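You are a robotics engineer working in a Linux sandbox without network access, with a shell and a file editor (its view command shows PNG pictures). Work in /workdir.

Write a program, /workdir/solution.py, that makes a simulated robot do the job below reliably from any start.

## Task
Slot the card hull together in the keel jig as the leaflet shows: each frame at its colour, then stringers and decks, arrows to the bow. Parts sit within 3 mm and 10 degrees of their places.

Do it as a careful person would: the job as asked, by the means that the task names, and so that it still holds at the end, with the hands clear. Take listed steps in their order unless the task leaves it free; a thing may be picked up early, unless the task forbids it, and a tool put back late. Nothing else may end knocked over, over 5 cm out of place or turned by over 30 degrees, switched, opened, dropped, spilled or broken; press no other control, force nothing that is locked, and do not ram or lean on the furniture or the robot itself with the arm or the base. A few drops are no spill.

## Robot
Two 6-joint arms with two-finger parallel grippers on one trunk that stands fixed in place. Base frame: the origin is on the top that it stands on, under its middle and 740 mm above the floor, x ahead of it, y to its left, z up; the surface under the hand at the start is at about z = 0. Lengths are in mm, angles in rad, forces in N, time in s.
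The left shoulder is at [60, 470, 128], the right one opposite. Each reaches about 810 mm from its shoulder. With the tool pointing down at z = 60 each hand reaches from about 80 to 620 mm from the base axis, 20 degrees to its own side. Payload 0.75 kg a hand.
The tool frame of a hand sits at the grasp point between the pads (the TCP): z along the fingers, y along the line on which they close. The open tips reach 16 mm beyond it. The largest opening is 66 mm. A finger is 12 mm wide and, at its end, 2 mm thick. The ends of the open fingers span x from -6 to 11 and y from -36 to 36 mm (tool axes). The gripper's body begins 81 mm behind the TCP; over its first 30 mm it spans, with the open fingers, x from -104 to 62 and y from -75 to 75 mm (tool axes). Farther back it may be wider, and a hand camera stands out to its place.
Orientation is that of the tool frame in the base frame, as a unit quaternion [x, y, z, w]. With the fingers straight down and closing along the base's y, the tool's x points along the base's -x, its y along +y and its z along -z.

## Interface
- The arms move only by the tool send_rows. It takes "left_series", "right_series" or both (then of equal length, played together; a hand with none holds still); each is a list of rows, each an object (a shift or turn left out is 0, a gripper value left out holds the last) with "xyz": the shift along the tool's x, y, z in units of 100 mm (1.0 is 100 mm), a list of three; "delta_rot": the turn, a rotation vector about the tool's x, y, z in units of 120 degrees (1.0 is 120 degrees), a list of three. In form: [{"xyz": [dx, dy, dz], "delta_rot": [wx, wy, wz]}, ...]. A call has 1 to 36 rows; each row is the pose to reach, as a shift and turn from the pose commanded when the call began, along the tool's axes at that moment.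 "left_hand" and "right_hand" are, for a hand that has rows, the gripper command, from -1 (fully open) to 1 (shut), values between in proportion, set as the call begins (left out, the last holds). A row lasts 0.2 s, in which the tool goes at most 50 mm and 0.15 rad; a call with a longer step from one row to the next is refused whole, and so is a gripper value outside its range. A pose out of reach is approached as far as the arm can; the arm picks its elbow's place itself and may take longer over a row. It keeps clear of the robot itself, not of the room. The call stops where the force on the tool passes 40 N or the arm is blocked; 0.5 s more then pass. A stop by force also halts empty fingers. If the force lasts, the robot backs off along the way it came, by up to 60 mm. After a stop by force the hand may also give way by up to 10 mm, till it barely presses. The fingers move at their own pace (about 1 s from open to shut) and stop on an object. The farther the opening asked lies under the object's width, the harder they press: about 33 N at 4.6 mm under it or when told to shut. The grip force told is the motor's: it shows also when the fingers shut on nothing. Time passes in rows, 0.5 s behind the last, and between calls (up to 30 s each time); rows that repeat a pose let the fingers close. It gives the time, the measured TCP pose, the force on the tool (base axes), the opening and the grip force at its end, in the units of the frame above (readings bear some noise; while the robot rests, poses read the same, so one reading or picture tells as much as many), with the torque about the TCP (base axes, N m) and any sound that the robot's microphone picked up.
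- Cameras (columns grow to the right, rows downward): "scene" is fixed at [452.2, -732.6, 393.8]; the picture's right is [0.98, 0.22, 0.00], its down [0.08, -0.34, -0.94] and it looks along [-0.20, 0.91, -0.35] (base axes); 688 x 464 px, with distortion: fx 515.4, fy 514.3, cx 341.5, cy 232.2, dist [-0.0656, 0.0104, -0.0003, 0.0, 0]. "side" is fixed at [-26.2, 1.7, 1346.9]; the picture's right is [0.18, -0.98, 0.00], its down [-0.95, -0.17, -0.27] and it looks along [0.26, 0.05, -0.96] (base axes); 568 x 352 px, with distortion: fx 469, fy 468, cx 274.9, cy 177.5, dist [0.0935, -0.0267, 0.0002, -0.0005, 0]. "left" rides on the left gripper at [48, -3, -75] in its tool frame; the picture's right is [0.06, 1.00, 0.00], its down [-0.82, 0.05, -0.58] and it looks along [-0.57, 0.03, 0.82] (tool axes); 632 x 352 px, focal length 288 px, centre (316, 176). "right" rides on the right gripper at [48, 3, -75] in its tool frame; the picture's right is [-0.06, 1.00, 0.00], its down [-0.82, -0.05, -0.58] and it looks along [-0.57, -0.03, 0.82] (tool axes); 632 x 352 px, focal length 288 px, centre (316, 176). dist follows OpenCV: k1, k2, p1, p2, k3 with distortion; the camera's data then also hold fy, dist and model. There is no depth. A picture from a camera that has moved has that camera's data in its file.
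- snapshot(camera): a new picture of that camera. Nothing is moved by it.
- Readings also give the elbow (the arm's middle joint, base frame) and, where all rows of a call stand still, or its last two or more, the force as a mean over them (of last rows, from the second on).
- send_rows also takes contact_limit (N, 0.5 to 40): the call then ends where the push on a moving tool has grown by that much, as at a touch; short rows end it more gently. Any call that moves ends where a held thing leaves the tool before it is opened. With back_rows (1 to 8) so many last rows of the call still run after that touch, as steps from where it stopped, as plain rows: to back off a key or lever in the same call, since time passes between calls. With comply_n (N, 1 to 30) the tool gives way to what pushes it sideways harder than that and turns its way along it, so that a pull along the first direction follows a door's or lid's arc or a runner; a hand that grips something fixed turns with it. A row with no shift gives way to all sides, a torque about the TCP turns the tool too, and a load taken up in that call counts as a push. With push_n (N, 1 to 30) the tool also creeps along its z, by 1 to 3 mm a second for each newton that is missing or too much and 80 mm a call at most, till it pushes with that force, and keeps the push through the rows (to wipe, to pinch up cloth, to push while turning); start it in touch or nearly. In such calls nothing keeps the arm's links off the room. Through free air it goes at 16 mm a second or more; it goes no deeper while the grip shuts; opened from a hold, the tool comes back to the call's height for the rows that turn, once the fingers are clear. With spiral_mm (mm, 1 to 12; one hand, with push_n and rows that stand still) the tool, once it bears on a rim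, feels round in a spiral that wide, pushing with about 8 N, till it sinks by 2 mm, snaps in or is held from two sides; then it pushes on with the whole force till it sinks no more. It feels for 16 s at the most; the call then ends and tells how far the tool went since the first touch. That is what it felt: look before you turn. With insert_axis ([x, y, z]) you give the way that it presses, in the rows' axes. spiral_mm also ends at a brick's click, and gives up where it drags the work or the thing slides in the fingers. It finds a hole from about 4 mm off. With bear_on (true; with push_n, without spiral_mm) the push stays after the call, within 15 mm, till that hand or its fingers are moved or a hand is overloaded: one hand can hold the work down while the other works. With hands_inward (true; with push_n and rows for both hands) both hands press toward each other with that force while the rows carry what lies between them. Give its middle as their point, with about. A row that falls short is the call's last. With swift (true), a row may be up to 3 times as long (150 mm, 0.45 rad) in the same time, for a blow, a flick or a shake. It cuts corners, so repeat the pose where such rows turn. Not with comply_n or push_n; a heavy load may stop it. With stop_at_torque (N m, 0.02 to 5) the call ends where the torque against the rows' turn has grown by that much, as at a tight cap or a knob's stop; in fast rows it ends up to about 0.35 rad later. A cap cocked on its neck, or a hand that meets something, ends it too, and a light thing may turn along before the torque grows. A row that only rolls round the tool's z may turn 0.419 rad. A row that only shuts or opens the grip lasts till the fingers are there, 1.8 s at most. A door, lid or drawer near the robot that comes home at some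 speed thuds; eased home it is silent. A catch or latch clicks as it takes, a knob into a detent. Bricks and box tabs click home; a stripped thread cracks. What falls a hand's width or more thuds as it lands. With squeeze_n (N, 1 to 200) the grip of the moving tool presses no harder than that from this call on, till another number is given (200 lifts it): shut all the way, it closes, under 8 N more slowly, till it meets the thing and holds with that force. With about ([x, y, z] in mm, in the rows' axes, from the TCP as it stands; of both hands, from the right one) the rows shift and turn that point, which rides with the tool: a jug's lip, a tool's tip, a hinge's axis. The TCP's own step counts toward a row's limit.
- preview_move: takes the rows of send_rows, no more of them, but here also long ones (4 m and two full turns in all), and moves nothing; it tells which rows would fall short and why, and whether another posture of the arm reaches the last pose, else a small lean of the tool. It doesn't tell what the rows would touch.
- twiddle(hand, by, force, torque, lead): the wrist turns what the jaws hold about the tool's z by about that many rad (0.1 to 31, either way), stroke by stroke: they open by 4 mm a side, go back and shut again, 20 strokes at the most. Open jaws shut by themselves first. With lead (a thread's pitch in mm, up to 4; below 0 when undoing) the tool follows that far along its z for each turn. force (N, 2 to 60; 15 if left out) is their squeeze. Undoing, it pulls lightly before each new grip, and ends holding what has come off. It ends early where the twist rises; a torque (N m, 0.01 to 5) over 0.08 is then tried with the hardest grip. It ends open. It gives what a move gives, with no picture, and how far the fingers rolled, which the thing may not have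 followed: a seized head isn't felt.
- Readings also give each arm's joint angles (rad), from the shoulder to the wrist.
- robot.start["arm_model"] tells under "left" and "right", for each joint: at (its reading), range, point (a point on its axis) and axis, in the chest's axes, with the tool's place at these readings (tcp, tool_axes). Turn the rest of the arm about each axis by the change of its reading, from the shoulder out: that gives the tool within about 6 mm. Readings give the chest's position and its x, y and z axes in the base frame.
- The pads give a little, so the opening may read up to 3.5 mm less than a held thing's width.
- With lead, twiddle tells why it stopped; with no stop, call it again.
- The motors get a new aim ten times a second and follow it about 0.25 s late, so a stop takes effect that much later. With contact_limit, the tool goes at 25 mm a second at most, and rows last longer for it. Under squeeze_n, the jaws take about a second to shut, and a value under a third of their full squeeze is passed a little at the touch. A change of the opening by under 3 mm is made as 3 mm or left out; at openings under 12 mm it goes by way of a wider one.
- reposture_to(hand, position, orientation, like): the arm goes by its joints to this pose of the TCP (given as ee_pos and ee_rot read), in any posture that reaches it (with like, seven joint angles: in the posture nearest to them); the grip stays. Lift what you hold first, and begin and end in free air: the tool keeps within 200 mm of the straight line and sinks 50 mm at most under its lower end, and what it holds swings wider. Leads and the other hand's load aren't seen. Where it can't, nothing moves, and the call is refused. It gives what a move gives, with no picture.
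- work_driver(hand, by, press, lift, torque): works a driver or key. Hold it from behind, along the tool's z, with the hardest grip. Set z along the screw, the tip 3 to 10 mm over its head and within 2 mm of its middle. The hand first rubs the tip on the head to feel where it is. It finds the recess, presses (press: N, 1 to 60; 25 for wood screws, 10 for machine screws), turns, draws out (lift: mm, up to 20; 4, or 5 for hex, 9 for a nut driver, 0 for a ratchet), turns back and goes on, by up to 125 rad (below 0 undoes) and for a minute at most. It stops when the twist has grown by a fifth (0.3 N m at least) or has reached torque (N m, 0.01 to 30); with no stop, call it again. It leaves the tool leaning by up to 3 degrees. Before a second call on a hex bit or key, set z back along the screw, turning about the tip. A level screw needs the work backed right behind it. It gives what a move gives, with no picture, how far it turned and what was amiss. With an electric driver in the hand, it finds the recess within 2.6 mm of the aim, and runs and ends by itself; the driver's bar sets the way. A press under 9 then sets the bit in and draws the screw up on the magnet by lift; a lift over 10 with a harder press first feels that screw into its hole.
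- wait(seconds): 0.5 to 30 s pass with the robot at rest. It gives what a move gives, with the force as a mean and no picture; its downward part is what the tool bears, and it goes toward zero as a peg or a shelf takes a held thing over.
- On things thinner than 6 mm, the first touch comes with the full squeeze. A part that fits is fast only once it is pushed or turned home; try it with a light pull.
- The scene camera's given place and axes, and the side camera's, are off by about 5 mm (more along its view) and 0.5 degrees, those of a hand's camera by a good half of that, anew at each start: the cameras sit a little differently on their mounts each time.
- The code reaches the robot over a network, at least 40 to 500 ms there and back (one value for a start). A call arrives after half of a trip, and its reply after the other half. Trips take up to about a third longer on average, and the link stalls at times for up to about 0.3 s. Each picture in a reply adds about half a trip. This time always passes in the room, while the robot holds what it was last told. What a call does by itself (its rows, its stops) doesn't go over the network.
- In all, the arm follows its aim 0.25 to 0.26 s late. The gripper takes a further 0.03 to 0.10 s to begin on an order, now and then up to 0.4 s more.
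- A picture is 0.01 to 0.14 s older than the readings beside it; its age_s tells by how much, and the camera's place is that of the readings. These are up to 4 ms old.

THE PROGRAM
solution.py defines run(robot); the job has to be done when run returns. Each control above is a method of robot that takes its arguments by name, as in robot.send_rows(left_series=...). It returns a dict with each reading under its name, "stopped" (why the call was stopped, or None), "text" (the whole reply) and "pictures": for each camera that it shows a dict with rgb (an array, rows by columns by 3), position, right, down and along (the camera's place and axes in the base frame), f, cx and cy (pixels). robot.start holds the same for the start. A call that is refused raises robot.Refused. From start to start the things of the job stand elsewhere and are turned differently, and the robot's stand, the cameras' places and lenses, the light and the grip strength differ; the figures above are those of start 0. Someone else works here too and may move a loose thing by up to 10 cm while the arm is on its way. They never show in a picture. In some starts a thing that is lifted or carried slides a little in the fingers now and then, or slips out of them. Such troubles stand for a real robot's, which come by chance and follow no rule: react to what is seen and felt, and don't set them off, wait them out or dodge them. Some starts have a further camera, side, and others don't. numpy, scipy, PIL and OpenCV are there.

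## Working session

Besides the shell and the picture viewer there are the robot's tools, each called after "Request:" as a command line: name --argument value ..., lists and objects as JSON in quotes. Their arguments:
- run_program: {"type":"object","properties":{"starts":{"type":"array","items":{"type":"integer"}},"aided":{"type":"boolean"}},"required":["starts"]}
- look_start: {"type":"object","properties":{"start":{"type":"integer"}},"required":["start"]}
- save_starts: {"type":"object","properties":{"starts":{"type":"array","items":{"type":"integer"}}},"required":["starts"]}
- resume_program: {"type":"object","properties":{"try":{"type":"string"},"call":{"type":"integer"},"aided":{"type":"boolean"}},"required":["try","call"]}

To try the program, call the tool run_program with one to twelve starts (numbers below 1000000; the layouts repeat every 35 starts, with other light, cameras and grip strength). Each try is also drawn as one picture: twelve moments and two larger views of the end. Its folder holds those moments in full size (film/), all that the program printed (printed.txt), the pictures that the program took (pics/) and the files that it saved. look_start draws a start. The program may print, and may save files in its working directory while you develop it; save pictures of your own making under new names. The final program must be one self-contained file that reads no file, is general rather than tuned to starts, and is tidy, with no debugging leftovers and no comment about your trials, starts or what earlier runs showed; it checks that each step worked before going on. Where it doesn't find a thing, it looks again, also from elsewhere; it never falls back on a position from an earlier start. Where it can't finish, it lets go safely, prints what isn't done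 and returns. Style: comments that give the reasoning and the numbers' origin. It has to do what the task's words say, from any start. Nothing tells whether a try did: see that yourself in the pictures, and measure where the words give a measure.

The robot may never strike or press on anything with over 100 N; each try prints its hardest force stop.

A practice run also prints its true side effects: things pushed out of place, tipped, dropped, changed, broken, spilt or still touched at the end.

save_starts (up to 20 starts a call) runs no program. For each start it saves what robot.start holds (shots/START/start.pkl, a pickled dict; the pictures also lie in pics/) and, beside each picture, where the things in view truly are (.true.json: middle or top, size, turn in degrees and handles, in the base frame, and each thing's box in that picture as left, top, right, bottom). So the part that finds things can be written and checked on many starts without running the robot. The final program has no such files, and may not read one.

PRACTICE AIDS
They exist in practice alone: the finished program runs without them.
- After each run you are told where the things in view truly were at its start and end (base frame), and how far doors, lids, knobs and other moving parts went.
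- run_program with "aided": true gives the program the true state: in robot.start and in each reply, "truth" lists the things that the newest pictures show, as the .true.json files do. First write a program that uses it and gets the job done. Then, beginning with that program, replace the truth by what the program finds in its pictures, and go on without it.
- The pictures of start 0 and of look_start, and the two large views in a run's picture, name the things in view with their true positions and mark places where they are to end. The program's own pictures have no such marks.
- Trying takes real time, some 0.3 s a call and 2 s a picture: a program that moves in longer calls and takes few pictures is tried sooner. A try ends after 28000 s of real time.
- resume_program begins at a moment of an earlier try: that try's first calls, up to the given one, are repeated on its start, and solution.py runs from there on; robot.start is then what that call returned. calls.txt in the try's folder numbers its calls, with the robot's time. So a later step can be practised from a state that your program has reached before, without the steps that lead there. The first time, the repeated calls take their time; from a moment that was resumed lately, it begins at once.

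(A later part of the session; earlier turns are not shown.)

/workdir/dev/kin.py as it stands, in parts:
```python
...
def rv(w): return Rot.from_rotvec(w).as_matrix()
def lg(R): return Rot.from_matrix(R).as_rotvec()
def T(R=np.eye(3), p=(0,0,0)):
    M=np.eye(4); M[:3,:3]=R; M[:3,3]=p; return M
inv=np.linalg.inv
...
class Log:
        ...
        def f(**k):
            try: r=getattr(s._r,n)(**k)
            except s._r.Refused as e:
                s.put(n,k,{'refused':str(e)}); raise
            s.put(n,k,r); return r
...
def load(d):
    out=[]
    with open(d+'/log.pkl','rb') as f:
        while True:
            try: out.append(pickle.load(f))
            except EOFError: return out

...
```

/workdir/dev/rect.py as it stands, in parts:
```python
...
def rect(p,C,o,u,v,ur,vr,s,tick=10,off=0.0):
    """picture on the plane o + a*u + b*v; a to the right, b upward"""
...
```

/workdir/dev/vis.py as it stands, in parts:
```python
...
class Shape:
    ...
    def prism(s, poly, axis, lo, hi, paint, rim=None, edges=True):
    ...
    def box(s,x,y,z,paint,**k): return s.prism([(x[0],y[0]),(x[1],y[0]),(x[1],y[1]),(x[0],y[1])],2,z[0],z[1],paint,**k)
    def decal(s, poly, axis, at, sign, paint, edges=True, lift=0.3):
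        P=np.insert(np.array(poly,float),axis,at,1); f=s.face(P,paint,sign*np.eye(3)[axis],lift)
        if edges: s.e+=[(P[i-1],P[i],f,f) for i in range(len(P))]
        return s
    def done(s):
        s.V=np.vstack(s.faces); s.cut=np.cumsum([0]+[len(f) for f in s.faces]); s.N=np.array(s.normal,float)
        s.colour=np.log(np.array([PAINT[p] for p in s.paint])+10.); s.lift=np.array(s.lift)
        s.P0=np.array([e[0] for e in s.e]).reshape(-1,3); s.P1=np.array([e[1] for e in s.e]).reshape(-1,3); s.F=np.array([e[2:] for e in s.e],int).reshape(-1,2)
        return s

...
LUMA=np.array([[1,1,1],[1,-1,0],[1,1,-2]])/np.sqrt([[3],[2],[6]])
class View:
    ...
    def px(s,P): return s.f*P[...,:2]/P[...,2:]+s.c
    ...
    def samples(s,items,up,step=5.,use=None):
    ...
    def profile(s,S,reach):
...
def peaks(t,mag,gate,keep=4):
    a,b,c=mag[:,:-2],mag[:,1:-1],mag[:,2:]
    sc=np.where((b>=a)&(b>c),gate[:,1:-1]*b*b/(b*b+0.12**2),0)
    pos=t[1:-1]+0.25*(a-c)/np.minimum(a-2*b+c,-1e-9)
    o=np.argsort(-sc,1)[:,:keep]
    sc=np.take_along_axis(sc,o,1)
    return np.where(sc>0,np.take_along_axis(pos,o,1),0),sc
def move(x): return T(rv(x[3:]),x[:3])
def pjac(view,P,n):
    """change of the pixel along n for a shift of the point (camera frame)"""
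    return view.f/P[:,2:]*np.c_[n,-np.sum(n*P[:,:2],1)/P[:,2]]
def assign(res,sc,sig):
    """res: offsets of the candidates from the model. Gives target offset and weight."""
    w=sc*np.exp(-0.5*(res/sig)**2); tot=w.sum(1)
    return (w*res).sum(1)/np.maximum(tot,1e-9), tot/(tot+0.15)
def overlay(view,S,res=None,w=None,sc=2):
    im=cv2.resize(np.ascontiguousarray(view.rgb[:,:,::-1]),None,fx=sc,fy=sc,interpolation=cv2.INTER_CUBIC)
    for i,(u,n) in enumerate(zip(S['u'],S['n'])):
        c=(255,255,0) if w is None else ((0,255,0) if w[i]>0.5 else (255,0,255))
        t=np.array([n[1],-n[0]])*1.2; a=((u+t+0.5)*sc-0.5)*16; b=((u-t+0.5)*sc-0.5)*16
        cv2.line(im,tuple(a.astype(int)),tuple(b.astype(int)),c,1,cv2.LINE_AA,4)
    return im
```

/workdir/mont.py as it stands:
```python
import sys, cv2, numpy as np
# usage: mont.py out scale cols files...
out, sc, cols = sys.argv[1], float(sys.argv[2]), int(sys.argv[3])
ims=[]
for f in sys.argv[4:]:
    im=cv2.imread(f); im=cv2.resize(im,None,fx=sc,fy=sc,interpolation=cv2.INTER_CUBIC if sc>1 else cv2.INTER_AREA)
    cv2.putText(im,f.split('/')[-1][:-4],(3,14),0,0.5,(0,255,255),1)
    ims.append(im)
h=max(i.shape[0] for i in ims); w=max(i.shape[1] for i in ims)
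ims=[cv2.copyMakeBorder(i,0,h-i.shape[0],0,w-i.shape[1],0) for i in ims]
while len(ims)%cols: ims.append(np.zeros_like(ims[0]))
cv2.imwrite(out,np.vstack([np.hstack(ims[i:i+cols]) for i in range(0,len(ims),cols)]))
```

View /workdir/v/a.png

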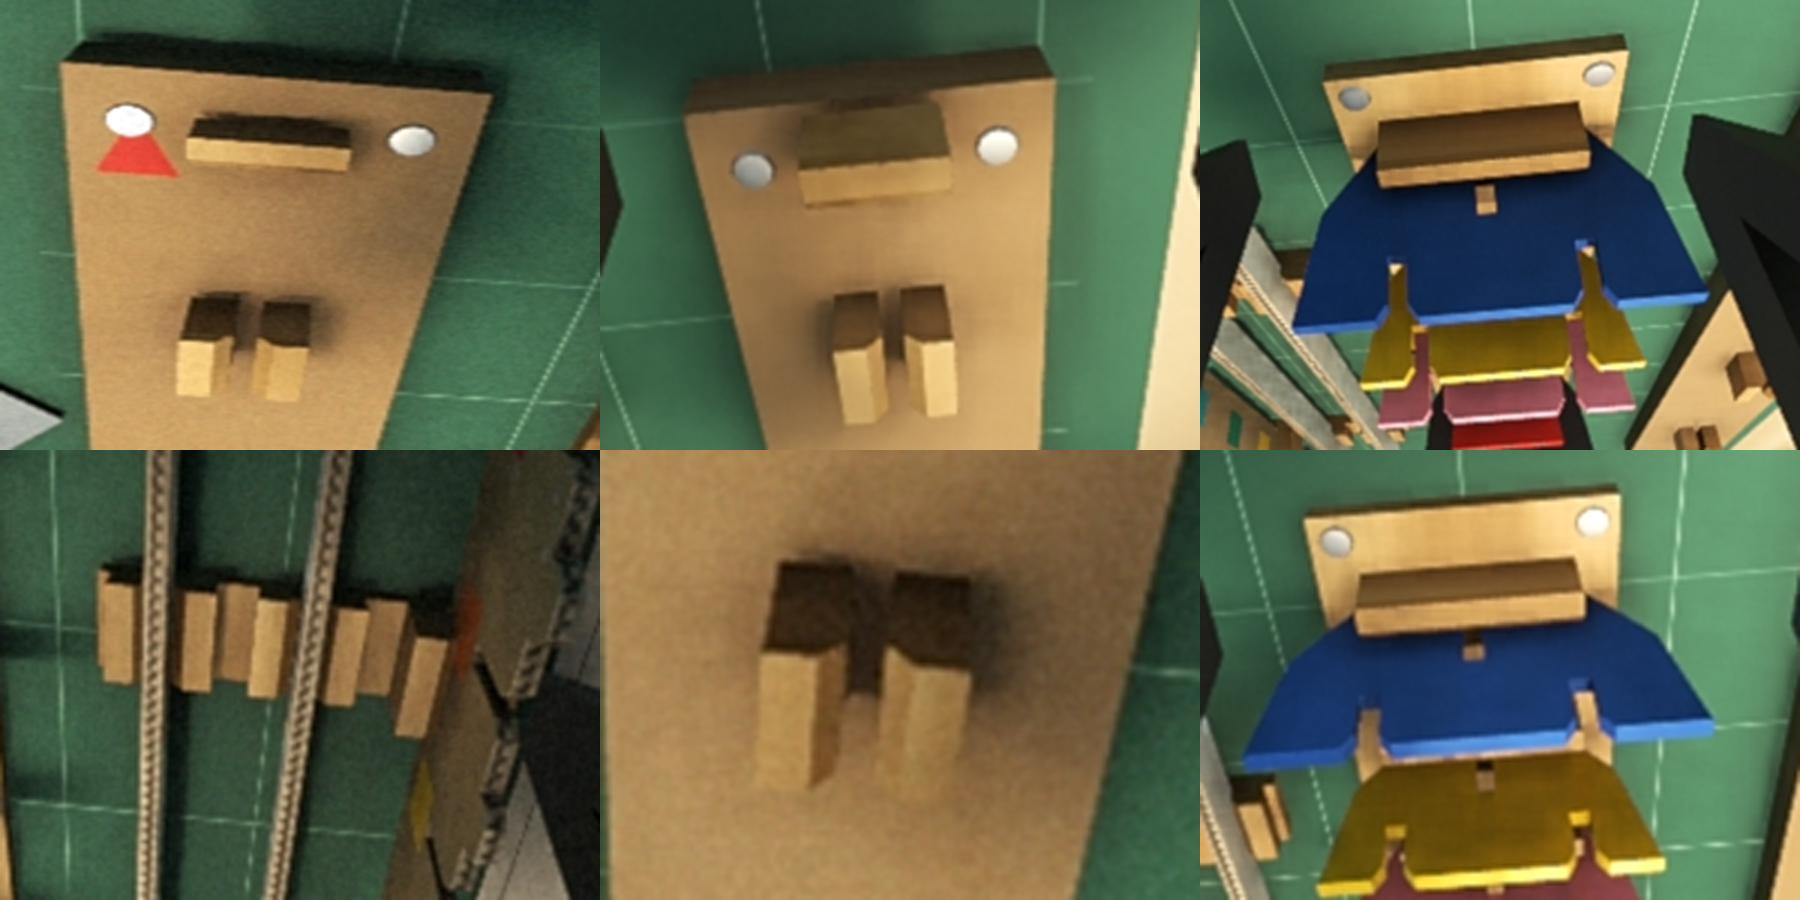

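```bash
cd /workdir/dev; cat > par.py <<'EOF'
from vis import *
NAMES=['red','orange','yellow','green','teal','blue','purple','pink','black']
RACKY=dict(blue=-160,yellow=-120,pink=-80,red=-40,black=0,green=40,purple=80,orange=120,teal=160)
HALF=dict(red=21,orange=32,yellow=39,green=44,teal=46,blue=46,purple=45,pink=42,black=38)
P0=dict(mx0=-180,mx1=170,my0=-360,my1=360,jx=-118,jw=32,jy0=-220,jy1=202,jh=12,c0=-171,c1=0,c2=129,cl=11,ci=2.3,co=12,ch=16,ccx=3.5,ccz=4,
  ss0=-217,ss1=-211,ssw=13,ssh=22,bs0=186,bs1=192,bsw=13,bsh=10,scx=22.5,sc0=-208,sc1=190,scr=3.5,
  rw=35,rl=187,rh=6,bi=4.5,bo=10.5,bw=25,bh=22,rsx=29,rsy=181,
  ty=96,tl=11,tx0=60,tx1=152,ti=3.5,to=11,th=14,tki=3.5,tko=11,tkh=26,
  k_st=-210,k_bt=210,k_bb=180,k_h=55,k_s0=155,k_p=42,k_sw=2.3,k_sd=28,k_cy=3,k_cz=4,k_tw=7,k_tt=4,k_tc=2,q_w=7,q_z0=8,q_z1=22,
  f_k1=0.85,f_z1=25,f_k2=0.5,f_z2=6,f_k3=0.2,f_sx=24,f_sw=2.3,f_sd=16,f_cx=3,f_cz=4,f_kw=2.3,f_kd=25,s_c=3)
def disc(x,y,r,n=8): return [(x+r*np.cos(a),y+r*np.sin(a)) for a in np.arange(n)*2*np.pi/n]
def mirror(h): return h+[(-x,z) for x,z in h[::-1]]
def bench(p):
    g=type('o',(),p); s=Shape()
    s.decal([(-900,-900),(900,-900),(900,900),(-900,900)],2,0,1,'table',edges=False,lift=-0.3)
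    s.decal([(g.mx0,g.my0),(g.mx1,g.my0),(g.mx1,g.my1),(g.mx0,g.my1)],2,0,1,'mat',lift=0)
    s.prism([(178,0),(328,260),(328,0)],1,-200,200,'none',edges=False)
    s.box((g.jx-g.jw,g.jx+g.jw),(g.jy0,g.jy1),(0,g.jh),'wood')
    for c in (g.c0,g.c1,g.c2):
        for k in (-1,1):
            s.prism([(g.jx+k*x,g.jh+z) for x,z in [(g.ci,0),(g.co,0),(g.co,g.ch),(g.ci+g.ccx,g.ch),(g.ci,g.ch-g.ccz)]],1,c-g.cl,c+g.cl,'block')
    s.box((g.jx-g.ssw,g.jx+g.ssw),(g.ss0,g.ss1),(g.jh,g.jh+g.ssh),'block')
    s.box((g.jx-g.bsw,g.jx+g.bsw),(g.bs0,g.bs1),(g.jh,g.jh+g.bsh),'block')
    for k in (-1,1):
        for y in (g.sc0,g.sc1): s.decal(disc(g.jx+k*g.scx,y,g.scr,6),2,g.jh+0.5,1,'steel')
        for y in (-g.rsy,g.rsy): s.decal(disc(k*g.rsx,y,g.scr,6),2,g.rh+0.5,1,'steel')
    s.box((-g.rw,g.rw),(-g.rl,g.rl),(0,g.rh),'wood')
    for y in RACKY.values():
        for k in (-1,1): s.box((-g.bw,g.bw),(y+k*g.bi,y+k*g.bo),(g.rh,g.bh),'block')
    for y in (-g.ty,g.ty):
        s.box((g.tx0,g.tx1),(y-g.tl,y+g.tl),(0,6),'wood')
        for x,i,o,h in ((74,g.ti,g.to,g.th),(106,g.ti,g.to,g.th),(138,g.tki,g.tko,g.tkh)):
            for k in (-1,1): s.box((x+k*i,x+k*o),(y-g.tl,y+g.tl),(6,h),'block')
    return s.done()
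def frame(p,n):
    g=type('o',(),p); w=HALF[n]; s=Shape()
    h=[(g.f_kw,g.f_kd),(g.f_kw,4),(g.f_kw+3,0),(max(w*g.f_k3,6),0),(w*g.f_k2,g.f_z2),(w*g.f_k1,g.f_z1),(w,50)]
    if n not in('red','orange','black'):
        h+=[(g.f_sx+g.f_sw+g.f_cx,50),(g.f_sx+g.f_sw,50-g.f_cz),(g.f_sx+g.f_sw,50-g.f_sd),(g.f_sx-g.f_sw,50-g.f_sd),(g.f_sx-g.f_sw,50-g.f_cz),(g.f_sx-g.f_sw-g.f_cx,50)]
    return s.prism(mirror(h),1,-2,2,n).done()
def keel(p):
    g=type('o',(),p); s=Shape(); o=[(g.k_st,0),(g.k_bb,0),(g.k_bt,g.k_h)]
    for i,n in enumerate(NAMES):
        y=g.k_s0-i*g.k_p
        if i not in (3,7): 
            t=y+g.k_p/2+(p.get('k_t0',0) if i==0 else 0); o+=[(t+g.k_tw,g.k_h),(t+g.k_tw-g.k_tc,60),(t-g.k_tw+g.k_tc,60),(t-g.k_tw,g.k_h)]
        o+=[(y+g.k_sw+g.k_cy,g.k_h),(y+g.k_sw,g.k_h-g.k_cz),(y+g.k_sw,g.k_h-g.k_sd),(y-g.k_sw,g.k_h-g.k_sd),(y-g.k_sw,g.k_h-g.k_cz),(y-g.k_sw-g.k_cy,g.k_h)]
        for k in (-1,1): s.decal([(y-g.q_w,g.q_z0),(y+g.q_w,g.q_z0),(y+g.q_w,g.q_z1),(y-g.q_w,g.q_z1)],0,2*k,k,n)
    return s.prism(o+[(g.k_st,g.k_h)],0,-2,2,'card','flute').done()
def stringer(p):
    c=p['s_c']; return Shape().prism(mirror([(142.5-c,0),(142.5,c),(142.5,16)]),0,-2,2,'grey','flute').done()
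def world(p):
    return [(bench(p),T())]+[(frame(p,n),T(p=(0,RACKY[n],6))) for n in NAMES]+[(keel(p),T(p=(138,5,6))),(stringer(p),T(p=(74,0,6))),(stringer(p),T(p=(106,0,6)))]
def finger_mask(pics):
    m=np.max([cv2.GaussianBlur(p['rgb'].max(2),(0,0),1) for p in pics],0)
    a=np.percentile([p['rgb'].astype(float).sum(2) for p in pics],85,axis=0)
    m=cv2.morphologyEx((a<270).astype(np.uint8),cv2.MORPH_OPEN,np.ones((5,5)))
    return cv2.dilate(m,np.ones((9,9)))>0
def chroma(L): return (L@LUMA.T)[...,1:]
def coarse(v,items,C,mask,rolls=(-6,-4,-2,0,2,4,6),pad=44):
    """rotation of the camera from the best match of hue between a rendering and the picture"""
    it=[(sh,inv(C)@M) for sh,M in items]
    S,ids,col,paint=v.samples(it,C[2,:3],use=[0,1]+[0]*99)
    k=4; small=lambda a: cv2.resize(a.astype(np.float32),None,fx=1/k,fy=1/k,interpolation=cv2.INTER_AREA)
    mod=small(chroma(col[ids])); mv=small(paint[ids]!='none'); obs=small(chroma(np.log(v.img+10))); ov=small(~mask)
    obs-=np.average(obs.reshape(-1,2),0,ov.ravel()); 
    K=np.array([[v.f/k,0,(v.c[0]+.5)/k-.5],[0,v.f/k,(v.c[1]+.5)/k-.5],[0,0,1]])
    def score(w):
        H=K@rv(w).T@inv(K); m=cv2.warpPerspective(np.dstack([mod,mv]),H,obs.shape[1::-1]); wt=(m[...,2]*ov).ravel()
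        a=m[...,:2].reshape(-1,2); b=obs.reshape(-1,2); a=a-wt@a/wt.sum(); b=b-wt@b/wt.sum()
        return wt@(a*b).sum(1)/np.sqrt((wt@(a*a).sum(1))*(wt@(b*b).sum(1)))
    best=np.zeros(3)
    for d,n in ((2,3),(0.8,2),(0.3,2)):
        G=best+np.radians(d)*np.stack(np.meshgrid(*[np.arange(-n,n+1)]*3),-1).reshape(-1,3)
        sc=[score(w) for w in G]; best=G[np.argmax(sc)]
    return C@T(rv(best)),max(sc)
def measure(v,items,C,mask,reach,step=5):
    it=[(sh,inv(C)@M) for sh,M in items]
    S,ids,col,paint=v.samples(it,C[2,:3],step)
    q=np.round(S['u']).astype(int); k=~mask[q[:,1],q[:,0]]; S={a:b[k] for a,b in S.items()}
    S['pos'],S['sc']=peaks(*v.profile(S,reach))
    Ms=np.array([M for _,M in items])[S['body']]; S['W']=np.einsum('nij,nj->ni',Ms[:,:3,:3],S['X'])+Ms[:,:3,3]
    return S
def fitcam(v,items,C,mask,sched=((10,(6,4,3)),(6,(3,2,1.5)),(3,(1.5,1,0.8)))):
    C0=C
    for reach,sigs in sched:
        S=measure(v,items,C,mask,reach)
        for sig in np.repeat(sigs,3):
            P=(S['W']-C[:3,3])@C[:3,:3]; d=np.sum((v.px(P)-S['u'])*S['n'],1)
            r,w=assign(S['pos']-d[:,None],S['sc'],sig); j=pjac(v,P,S['n']); J=-np.c_[j,np.cross(P,j)]
            D=inv(C0)@C; x=np.r_[D[:3,3],lg(D[:3,:3])]; Pi=np.diag(1/np.array([4,4,4,.03,.03,.03])**2)*sig**2*3
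            C=C@move(np.linalg.solve(J.T@(J*w[:,None])+Pi,J.T@(w*r)-Pi@x))
    return C,S,r,w
EOF
cat > ba0.py <<'EOF'
from par import *; import pickle,time
st,D=pickle.load(open('../g/all.pkl','rb')); D=D[:43]
mask={c:finger_mask([p for n,p,_ in D if n==c]) for c in('left','right')}
items=world(P0); B=T(p=(335,70,0)); Cs=[]; ims=[]
for i,(n,p,r) in enumerate(D):
    t=time.time(); v=View(p); C0=inv(B)@v.read; C,sc=coarse(v,items,C0,mask[n]); C,S,r,w=fitcam(v,items,C,mask[n]); Cs.append(C)
    print(i,n[0],round(sc,2),(C[:3,3]-C0[:3,3]).round(1),np.degrees(lg(C[:3,:3]@C0[:3,:3].T)).round(1),len(w),w.mean().round(2),round(time.time()-t,1))
    cv2.imwrite(f'../g/o{i}.png',overlay(v,S,r,w))
pickle.dump((Cs,mask),open('../g/cs.pkl','wb'))
EOF
python3 ba0.py; cd ..; python3 mont.py v/a.png 0.75 2 g/o1.png g/o17.png g/o37.png g/o24.png
```

```text
0 l 0.87 [-1.4  1.   1.8] [-0.1  1.5  2.2] 1027 0.6 0.6
1 l 0.79 [-1.2  3.  -0.5] [-0.   1.2  1.9] 1277 0.61 0.6
2 l 0.92 [-0.2  2.5 -0.7] [0.1 1.2 2.2] 1385 0.64 0.6
3 l 0.95 [0.3 0.3 0.4] [0.  1.5 2.6] 732 0.67 0.6
4 l 0.95 [-0.1  0.8 -0.7] [-0.   1.2  2.6] 941 0.63 0.6
5 l 0.95 [1.  1.6 0.7] [0.2 1.4 2.4] 1159 0.63 0.6
6 l 0.95 [2.  2.  2.3] [0.3 1.6 2.1] 1075 0.63 0.6
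7 l 0.92 [3.1 3.2 3.9] [0.5 2.  1.4] 1050 0.61 0.7
8 l 0.93 [2.8 1.1 3.4] [0.1 2.2 1.9] 879 0.66 0.6
9 l 0.84 [-0.7  4.1  2. ] [0.  1.3 1.3] 1465 0.63 0.7
10 l 0.89 [1.2 1.3 2.2] [-0.2  1.6  2. ] 1150 0.62 0.6
11 l 0.93 [1.7 3.1 2.6] [0.1 1.8 1.5] 1598 0.62 0.6
12 l 0.93 [0.9 2.  1.5] [-0.7  1.6  2.3] 790 0.63 0.6
13 l 0.9 [1.5 2.5 1.9] [-0.6  1.8  2.1] 1019 0.65 0.6
14 l 0.89 [1.2 3.2 1.8] [-0.3  1.6  1.7] 972 0.65 0.6
15 l 0.81 [ 0.2 -2.3  0.4] [1.6 1.  4.8] 557 0.55 0.6
16 l 0.83 [ 2.1 12.3  0.1] [-0.9  1.5  2.5] 813 0.59 0.6
17 l 0.81 [2.8 2.4 1.3] [-0.8  1.8  2.3] 1071 0.59 0.6
18 l 0.93 [ 0.5  1.5 -0.4] [-0.8  1.5  2.3] 1010 0.58 0.6
19 l 0.95 [ 0.2  1.9 -1. ] [-0.6  1.6  2.5] 1030 0.62 0.6
20 l 0.93 [-0.1 -0.5 -2.3] [-1.2  1.5  2.2] 977 0.59 0.6
21 l 0.91 [-0.1  1.4 -2.1] [-0.9  1.4  2.3] 1132 0.58 0.6
22 l 0.92 [ 1.1  2.3 -2.9] [-1.   1.8  2.3] 1382 0.57 0.6
23 l 0.95 [-0.4  2.2 -1.4] [-0.6  1.7  2.5] 573 0.58 0.6
24 l 0.94 [-0.8  1.6 -1.1] [-0.3  1.5  2.7] 620 0.58 0.6
25 l 0.87 [ 1.   1.8 -1.3] [-0.3  1.4  2.3] 795 0.59 0.6
26 l 0.86 [-0.5  1.4 -0.6] [-0.7  1.1  2.5] 266 0.55 0.6
27 l 0.78 [-6.3  1.2 -7.9] [-0.4 -2.   1.5] 174 0.46 0.6
28 l 0.85 [-3.   2.  -4.2] [0.3 0.4 2. ] 605 0.61 0.6
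29 l 0.85 [ 0.5  1.9 -1.5] [0.6 0.9 2.3] 531 0.64 0.6
30 r 0.27 [-5.5 -6.3 -0.9] [ 6.1  1.6 -0.6] 417 0.6 0.6
31 r 0.31 [-2.  -2.1 -2.1] [ 4.1  3.1 -0.9] 328 0.53 0.6
32 r 0.29 [-8.8 -4.8 -0.1] [ 5.3  2.9 -0.7] 310 0.63 0.6
33 r 0.33 [-4.  -2.7 -1.9] [ 3.9  4.8 -1.4] 294 0.6 0.6
34 r 0.72 [-6.8 -3.9  2.6] [ 3.5  3.9 -0. ] 1005 0.58 0.6
35 r 0.78 [-5.1 -2.3  2.9] [ 3.4  3.8 -1.1] 812 0.6 0.6
36 r 0.69 [ 8.2 -5.4 -5.9] [ 1.9  7.4 -0.8] 496 0.38 0.6
37 r 0.94 [-0.5 -4.9 -2.6] [ 4.1  2.4 -0.2] 1248 0.55 0.6
38 r 0.89 [ 0.8 -2.1 -3.7] [ 4.4  0.6 -1.8] 1076 0.51 0.6
39 r 0.9 [-0.4 -6.6 -5.1] [4.9 2.1 0.5] 1380 0.55 0.6
40 r 0.79 [-1.6  6.9  5.2] [ 2.6  4.3 -1. ] 685 0.51 0.6
41 r 0.84 [-1.   4.6 -0.1] [3.  3.6 0.2] 892 0.56 0.6
42 r 0.61 [-2.2 -7.3  5.4] [5.4 3.2 0.5] 1327 0.59 0.6
```

View /workdir/v/a.png

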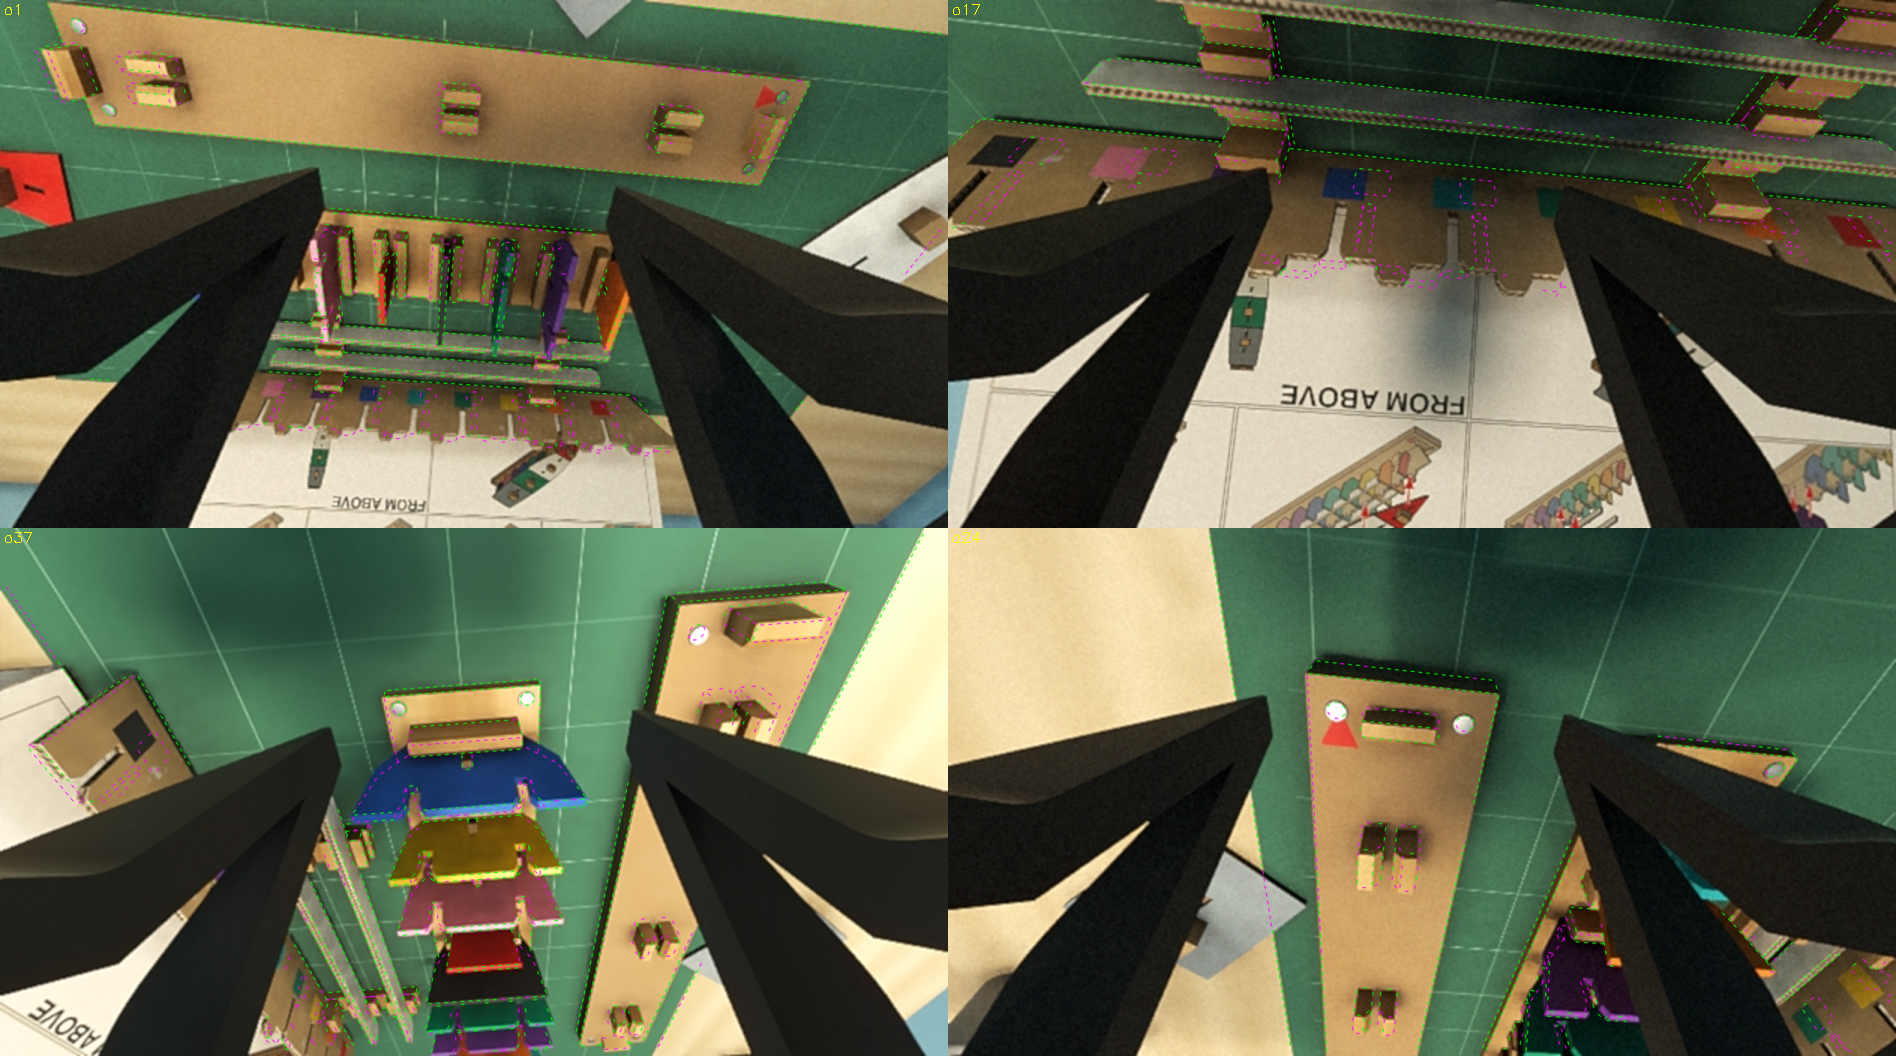

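```bash
cd /workdir/dev; cat > ba1.py <<'EOF'
from par import *; import pickle,time,sys,json,os
def bundle(views,Cs,masks,P,world,sched,fixed=(),psig=2.0):
    keys=[k for k in P if k not in fixed]; Pinit=dict(P)
    for reach,sigs in sched:
        items=world(P); Ss=[measure(v,items,C,m,reach,4) for v,C,m in zip(views,Cs,masks)]
        ends=lambda items: np.vstack([np.stack([sh.P0,sh.P1],1)@M[:3,:3].T+M[:3,3] for sh,M in items])
        E0=ends(items); off=np.cumsum([0]+[len(sh.P0) for sh,_ in items])
        dE=np.stack([(ends(world({**P,k:P[k]+0.01}))-E0)/0.01 for k in keys],-1).astype(np.float32)
        for S in Ss:
            e=off[S['body']]+S['edge']; a,b=E0[e,0],E0[e,1]; f=(np.sum((S['W']-a)*(b-a),1)/np.sum((b-a)**2,1))[:,None,None].astype(np.float32)
            S['dW']=dE[e,0]*(1-f)+dE[e,1]*f
        dp=np.zeros(len(keys)); sg=np.array([0.1 if k.startswith('f_k') and k[-1].isdigit() else psig for k in keys])
        for sig in np.repeat(sigs,2):
            H=np.diag(sig**2/sg**2); g=-H@(dp+np.array([P[k]-Pinit[k] for k in keys])); back=[]; tot=[]
            for v,C,S in zip(views,Cs,Ss):
                Pc=(S['W']+S['dW']@dp-C[:3,3])@C[:3,:3]; d=np.sum((v.px(Pc)-S['u'])*S['n'],1)
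                r,w=assign(S['pos']-d[:,None],S['sc'],sig); j=pjac(v,Pc,S['n']); Jc=-np.c_[j,np.cross(Pc,j)]
                Jp=np.einsum('ni,nik->nk',j@C[:3,:3].T,S['dW'])
                A=Jc.T@(Jc*w[:,None])+np.diag(1/np.array([4,4,4,.03,.03,.03])**2); B=Jc.T@(Jp*w[:,None]); a=Jc.T@(w*r); Ai=inv(A)
                H=H+Jp.T@(Jp*w[:,None])-B.T@Ai@B; g=g+Jp.T@(w*r)-B.T@Ai@a; back.append((Ai,B,a)); tot.append((w.sum(),len(w),w@r**2)); S['r'],S['w']=r,w
            x=np.linalg.solve(H,g); dp+=x
            Cs=[C@move(Ai@(a-B@x)) for C,(Ai,B,a) in zip(Cs,back)]
        t=np.sum(tot,0); print(reach,sig,t[0]/t[1],np.sqrt(t[2]/t[0]))
        P={**P,**{k:P[k]+d for k,d in zip(keys,dp)}}
    sd=dict(zip(keys,np.sqrt(np.diag(inv(H)))))
    return P,Cs,Ss,sd
if __name__=='__main__':
    st,D=pickle.load(open('../g/all.pkl','rb')); D=D[:43]; Cs,mask=pickle.load(open('../g/cs.pkl','rb'))
    views=[View(p) for n,p,_ in D]; masks=[mask[n] for n,_,_ in D]
    P=dict(P0,k_s0=145,c0=-168,c2=133,mx0=-178,k_t0=0,k_h=54,f_k1=0.87,f_k2=0.55)
    if len(sys.argv)>1: P={**P,**json.load(open('../g/P.json')),**eval(sys.argv[1])}
    for it in range(2):
        items=world(P)
        if it or len(sys.argv)>1: # restart every view from the mean offset of its arm
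            for c in ('left','right'):
                I=[i for i,d in enumerate(D) if d[0]==c]; B=T(p=(335,70,0))
                w=np.median([lg(Cs[i][:3,:3]@views[i].read[:3,:3].T) for i in I],0); t=np.median([Cs[i][:3,3]+B[:3,3]-views[i].read[:3,3] for i in I],0)
                for i in I:
                    a=fitcam(views[i],items,T(rv(w)@views[i].read[:3,:3],views[i].read[:3,3]+t-B[:3,3]),masks[i]); b=fitcam(views[i],items,Cs[i],masks[i])
                    Cs[i]=max(a,b,key=lambda f:f[3].mean())[0]
        P,Cs,Ss,sd=bundle(views,Cs,masks,P,world,[(7,(3,2)),(5,(2,1.5)),(4,(1.5,1)),(3,(1,0.7))])
    print(', '.join(f'{k}={v:.2f}' for k,v in P.items()))
    json.dump(P,open('../g/P.json','w')); pickle.dump((Cs,mask),open('../g/cs.pkl','wb'))
    for i,(v,S) in enumerate(zip(views,Ss)): cv2.imwrite(f'../g/o{i}.png',overlay(v,S,S['r'],S['w']))
    print([round(S['w'].mean(),2).item() for S in Ss])
EOF
time python3 ba1.py
cat > rect2.py <<'EOF'
from rect import *
st,D=pickle.load(open('../g/all.pkl','rb')); Cs,mask=pickle.load(open('../g/cs.pkl','rb'))
def R(i,o,u,v,ur,vr,s): 
    im=rect(D[i][1],Cs[i],o,u,v,ur,vr,s,off=0.5); cv2.putText(im,str(i),(30,30),0,0.6,(0,255,255),1); return im
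EOF
python3 - <<'EOF'
from rect2 import *
k=lambda i,a: R(i,(136,5,6),(0,1,0),(0,0,1),(a,a+150),(-5,68),6)
cv2.imwrite('../v/a.png',np.vstack([np.hstack([k(40,-220),k(17,-130)]),np.hstack([k(16,-10),k(15,70)]),np.hstack([R(38,(0,-162,6),(1,0,0),(0,0,1),(-75,75),(-8,58),6),R(20,(0,162,6),(1,0,0),(0,0,1),(-75,75),(-8,58),6)])]))
EOF
```

```text
7 2 0.7857988430437421 0.7361559155234381
5 1.5 0.770695765451691 0.650735127120828
4 1.0 0.7327015390626023 0.5831664652812697
3 0.7 0.6836869861126086 0.5265014789758676
7 2 0.8096083807348599 0.6838700695295276
5 1.5 0.790135544116285 0.6255940856286297
4 1.0 0.7540311399409936 0.5671147551601632
3 0.7 0.7059806329152848 0.518552090341411
mx0=-180.09, mx1=170.01, my0=-360.12, my1=359.98, jx=-118.29, jw=32.40, jy0=-218.40, jy1=202.56, jh=13.48, c0=-165.01, c1=2.92, c2=129.01, cl=10.01, ci=2.06, co=11.39, ch=16.69, ccx=2.97, ccz=3.26, ss0=-215.93, ss1=-209.55, ssw=12.16, ssh=17.92, bs0=186.61, bs1=191.94, bsw=12.14, bsh=9.85, scx=22.08, sc0=-206.09, sc1=189.97, scr=4.00, rw=35.47, rl=186.37, rh=5.69, bi=2.81, bo=11.47, bw=25.18, bh=20.70, rsx=29.08, rsy=180.00, ty=95.10, tl=11.29, tx0=59.90, tx1=152.24, ti=4.13, to=11.70, th=13.06, tki=4.15, tko=11.21, tkh=23.57, k_st=-210.34, k_bt=209.78, k_bb=174.60, k_h=51.78, k_s0=145.12, k_p=42.04, k_sw=2.19, k_sd=26.83, k_cy=2.17, k_cz=4.12, k_tw=6.78, k_tt=4.00, k_tc=2.77, q_w=7.73, q_z0=8.57, q_z1=24.73, f_k1=0.86, f_z1=20.42, f_k2=0.62, f_z2=4.11, f_k3=0.16, f_sx=22.07, f_sw=2.49, f_sd=16.32, f_cx=2.05, f_cz=4.78, f_kw=2.40, f_kd=24.49, s_c=2.79, k_t0=-0.11
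[0.69, 0.72, 0.72, 0.72, 0.71, 0.7, 0.71, 0.71, 0.7, 0.73, 0.71, 0.73, 0.74, 0.74, 0.73, 0.73, 0.73, 0.73, 0.72, 0.69, 0.68, 0.64, 0.63, 0.68, 0.69, 0.69, 0.65, 0.63, 0.69, 0.73, 0.74, 0.75, 0.68, 0.69, 0.7, 0.71, 0.72, 0.71, 0.69, 0.66, 0.72, 0.75, 0.73]
real	0m18.512s
user	0m20.291s
sys	0m0.384s
```

View /workdir/v/a.png

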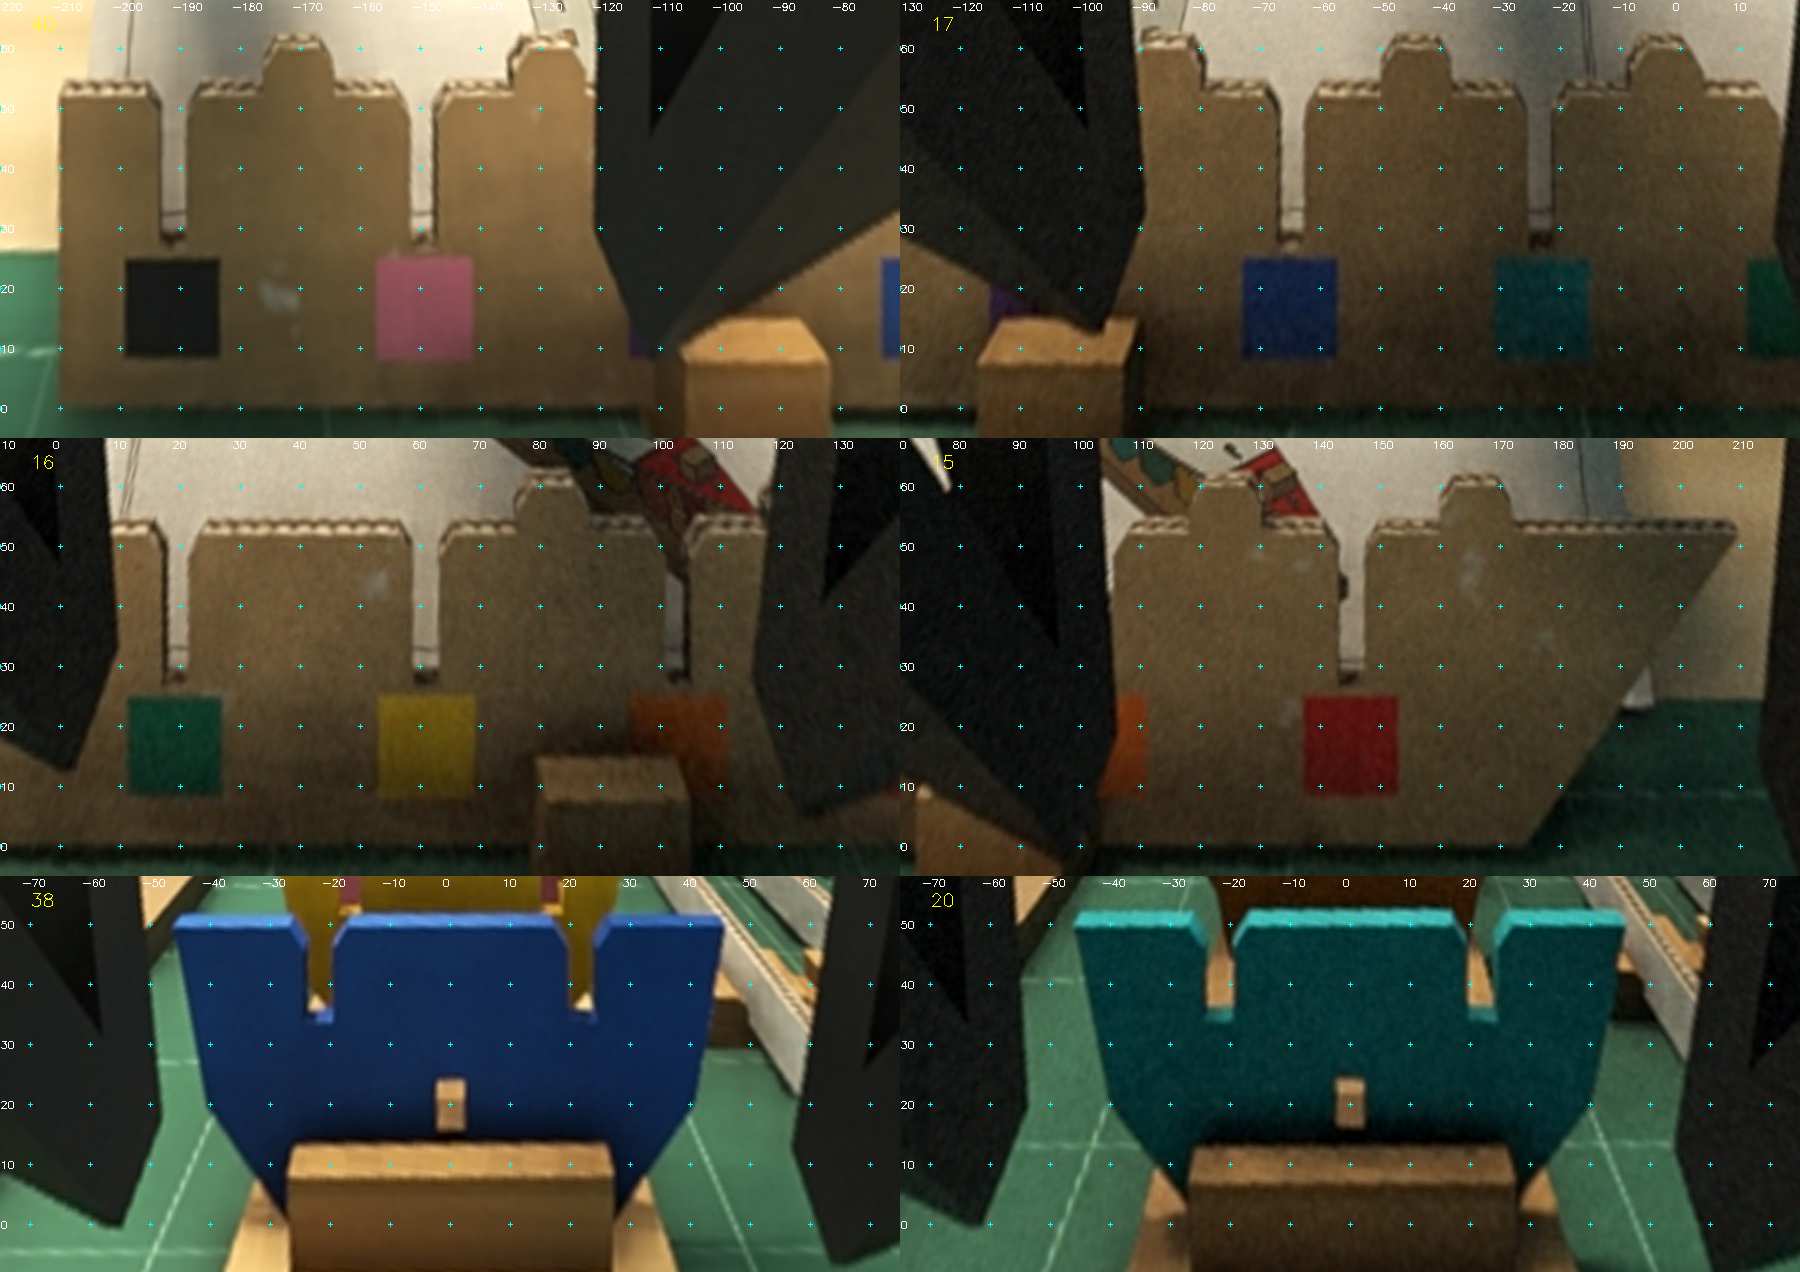

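```bash
cd /workdir/dev; python3 - <<'EOF'
from rect2 import *
rows=[np.hstack([R(i,(-130,0,14),(0,1,0),(0,0,1),(-230,-140),(-16,30),6.6) for i in (34,6,35)]),
np.hstack([R(i,(-130,0,14),(0,1,0),(0,0,1),(115,205),(-16,30),6.6) for i in (2,4,29)])]
d=lambda i,x,y,yaw: R(i,(x-335,y-70,4),Rz(yaw)[:,0],Rz(yaw)[:,1],(-74,74),(-55,55),6)
rows2=[np.hstack([d(31,295,-247,78),d(27,271,407,-32)]),np.hstack([d(33,138,-271,-72),d(29,115,129,46)])]
W=min(r.shape[1] for r in rows+rows2)
cv2.imwrite('../v/a.png',np.vstack([r[:,:W] for r in rows+rows2]))
EOF
```

```text
(no output)
```

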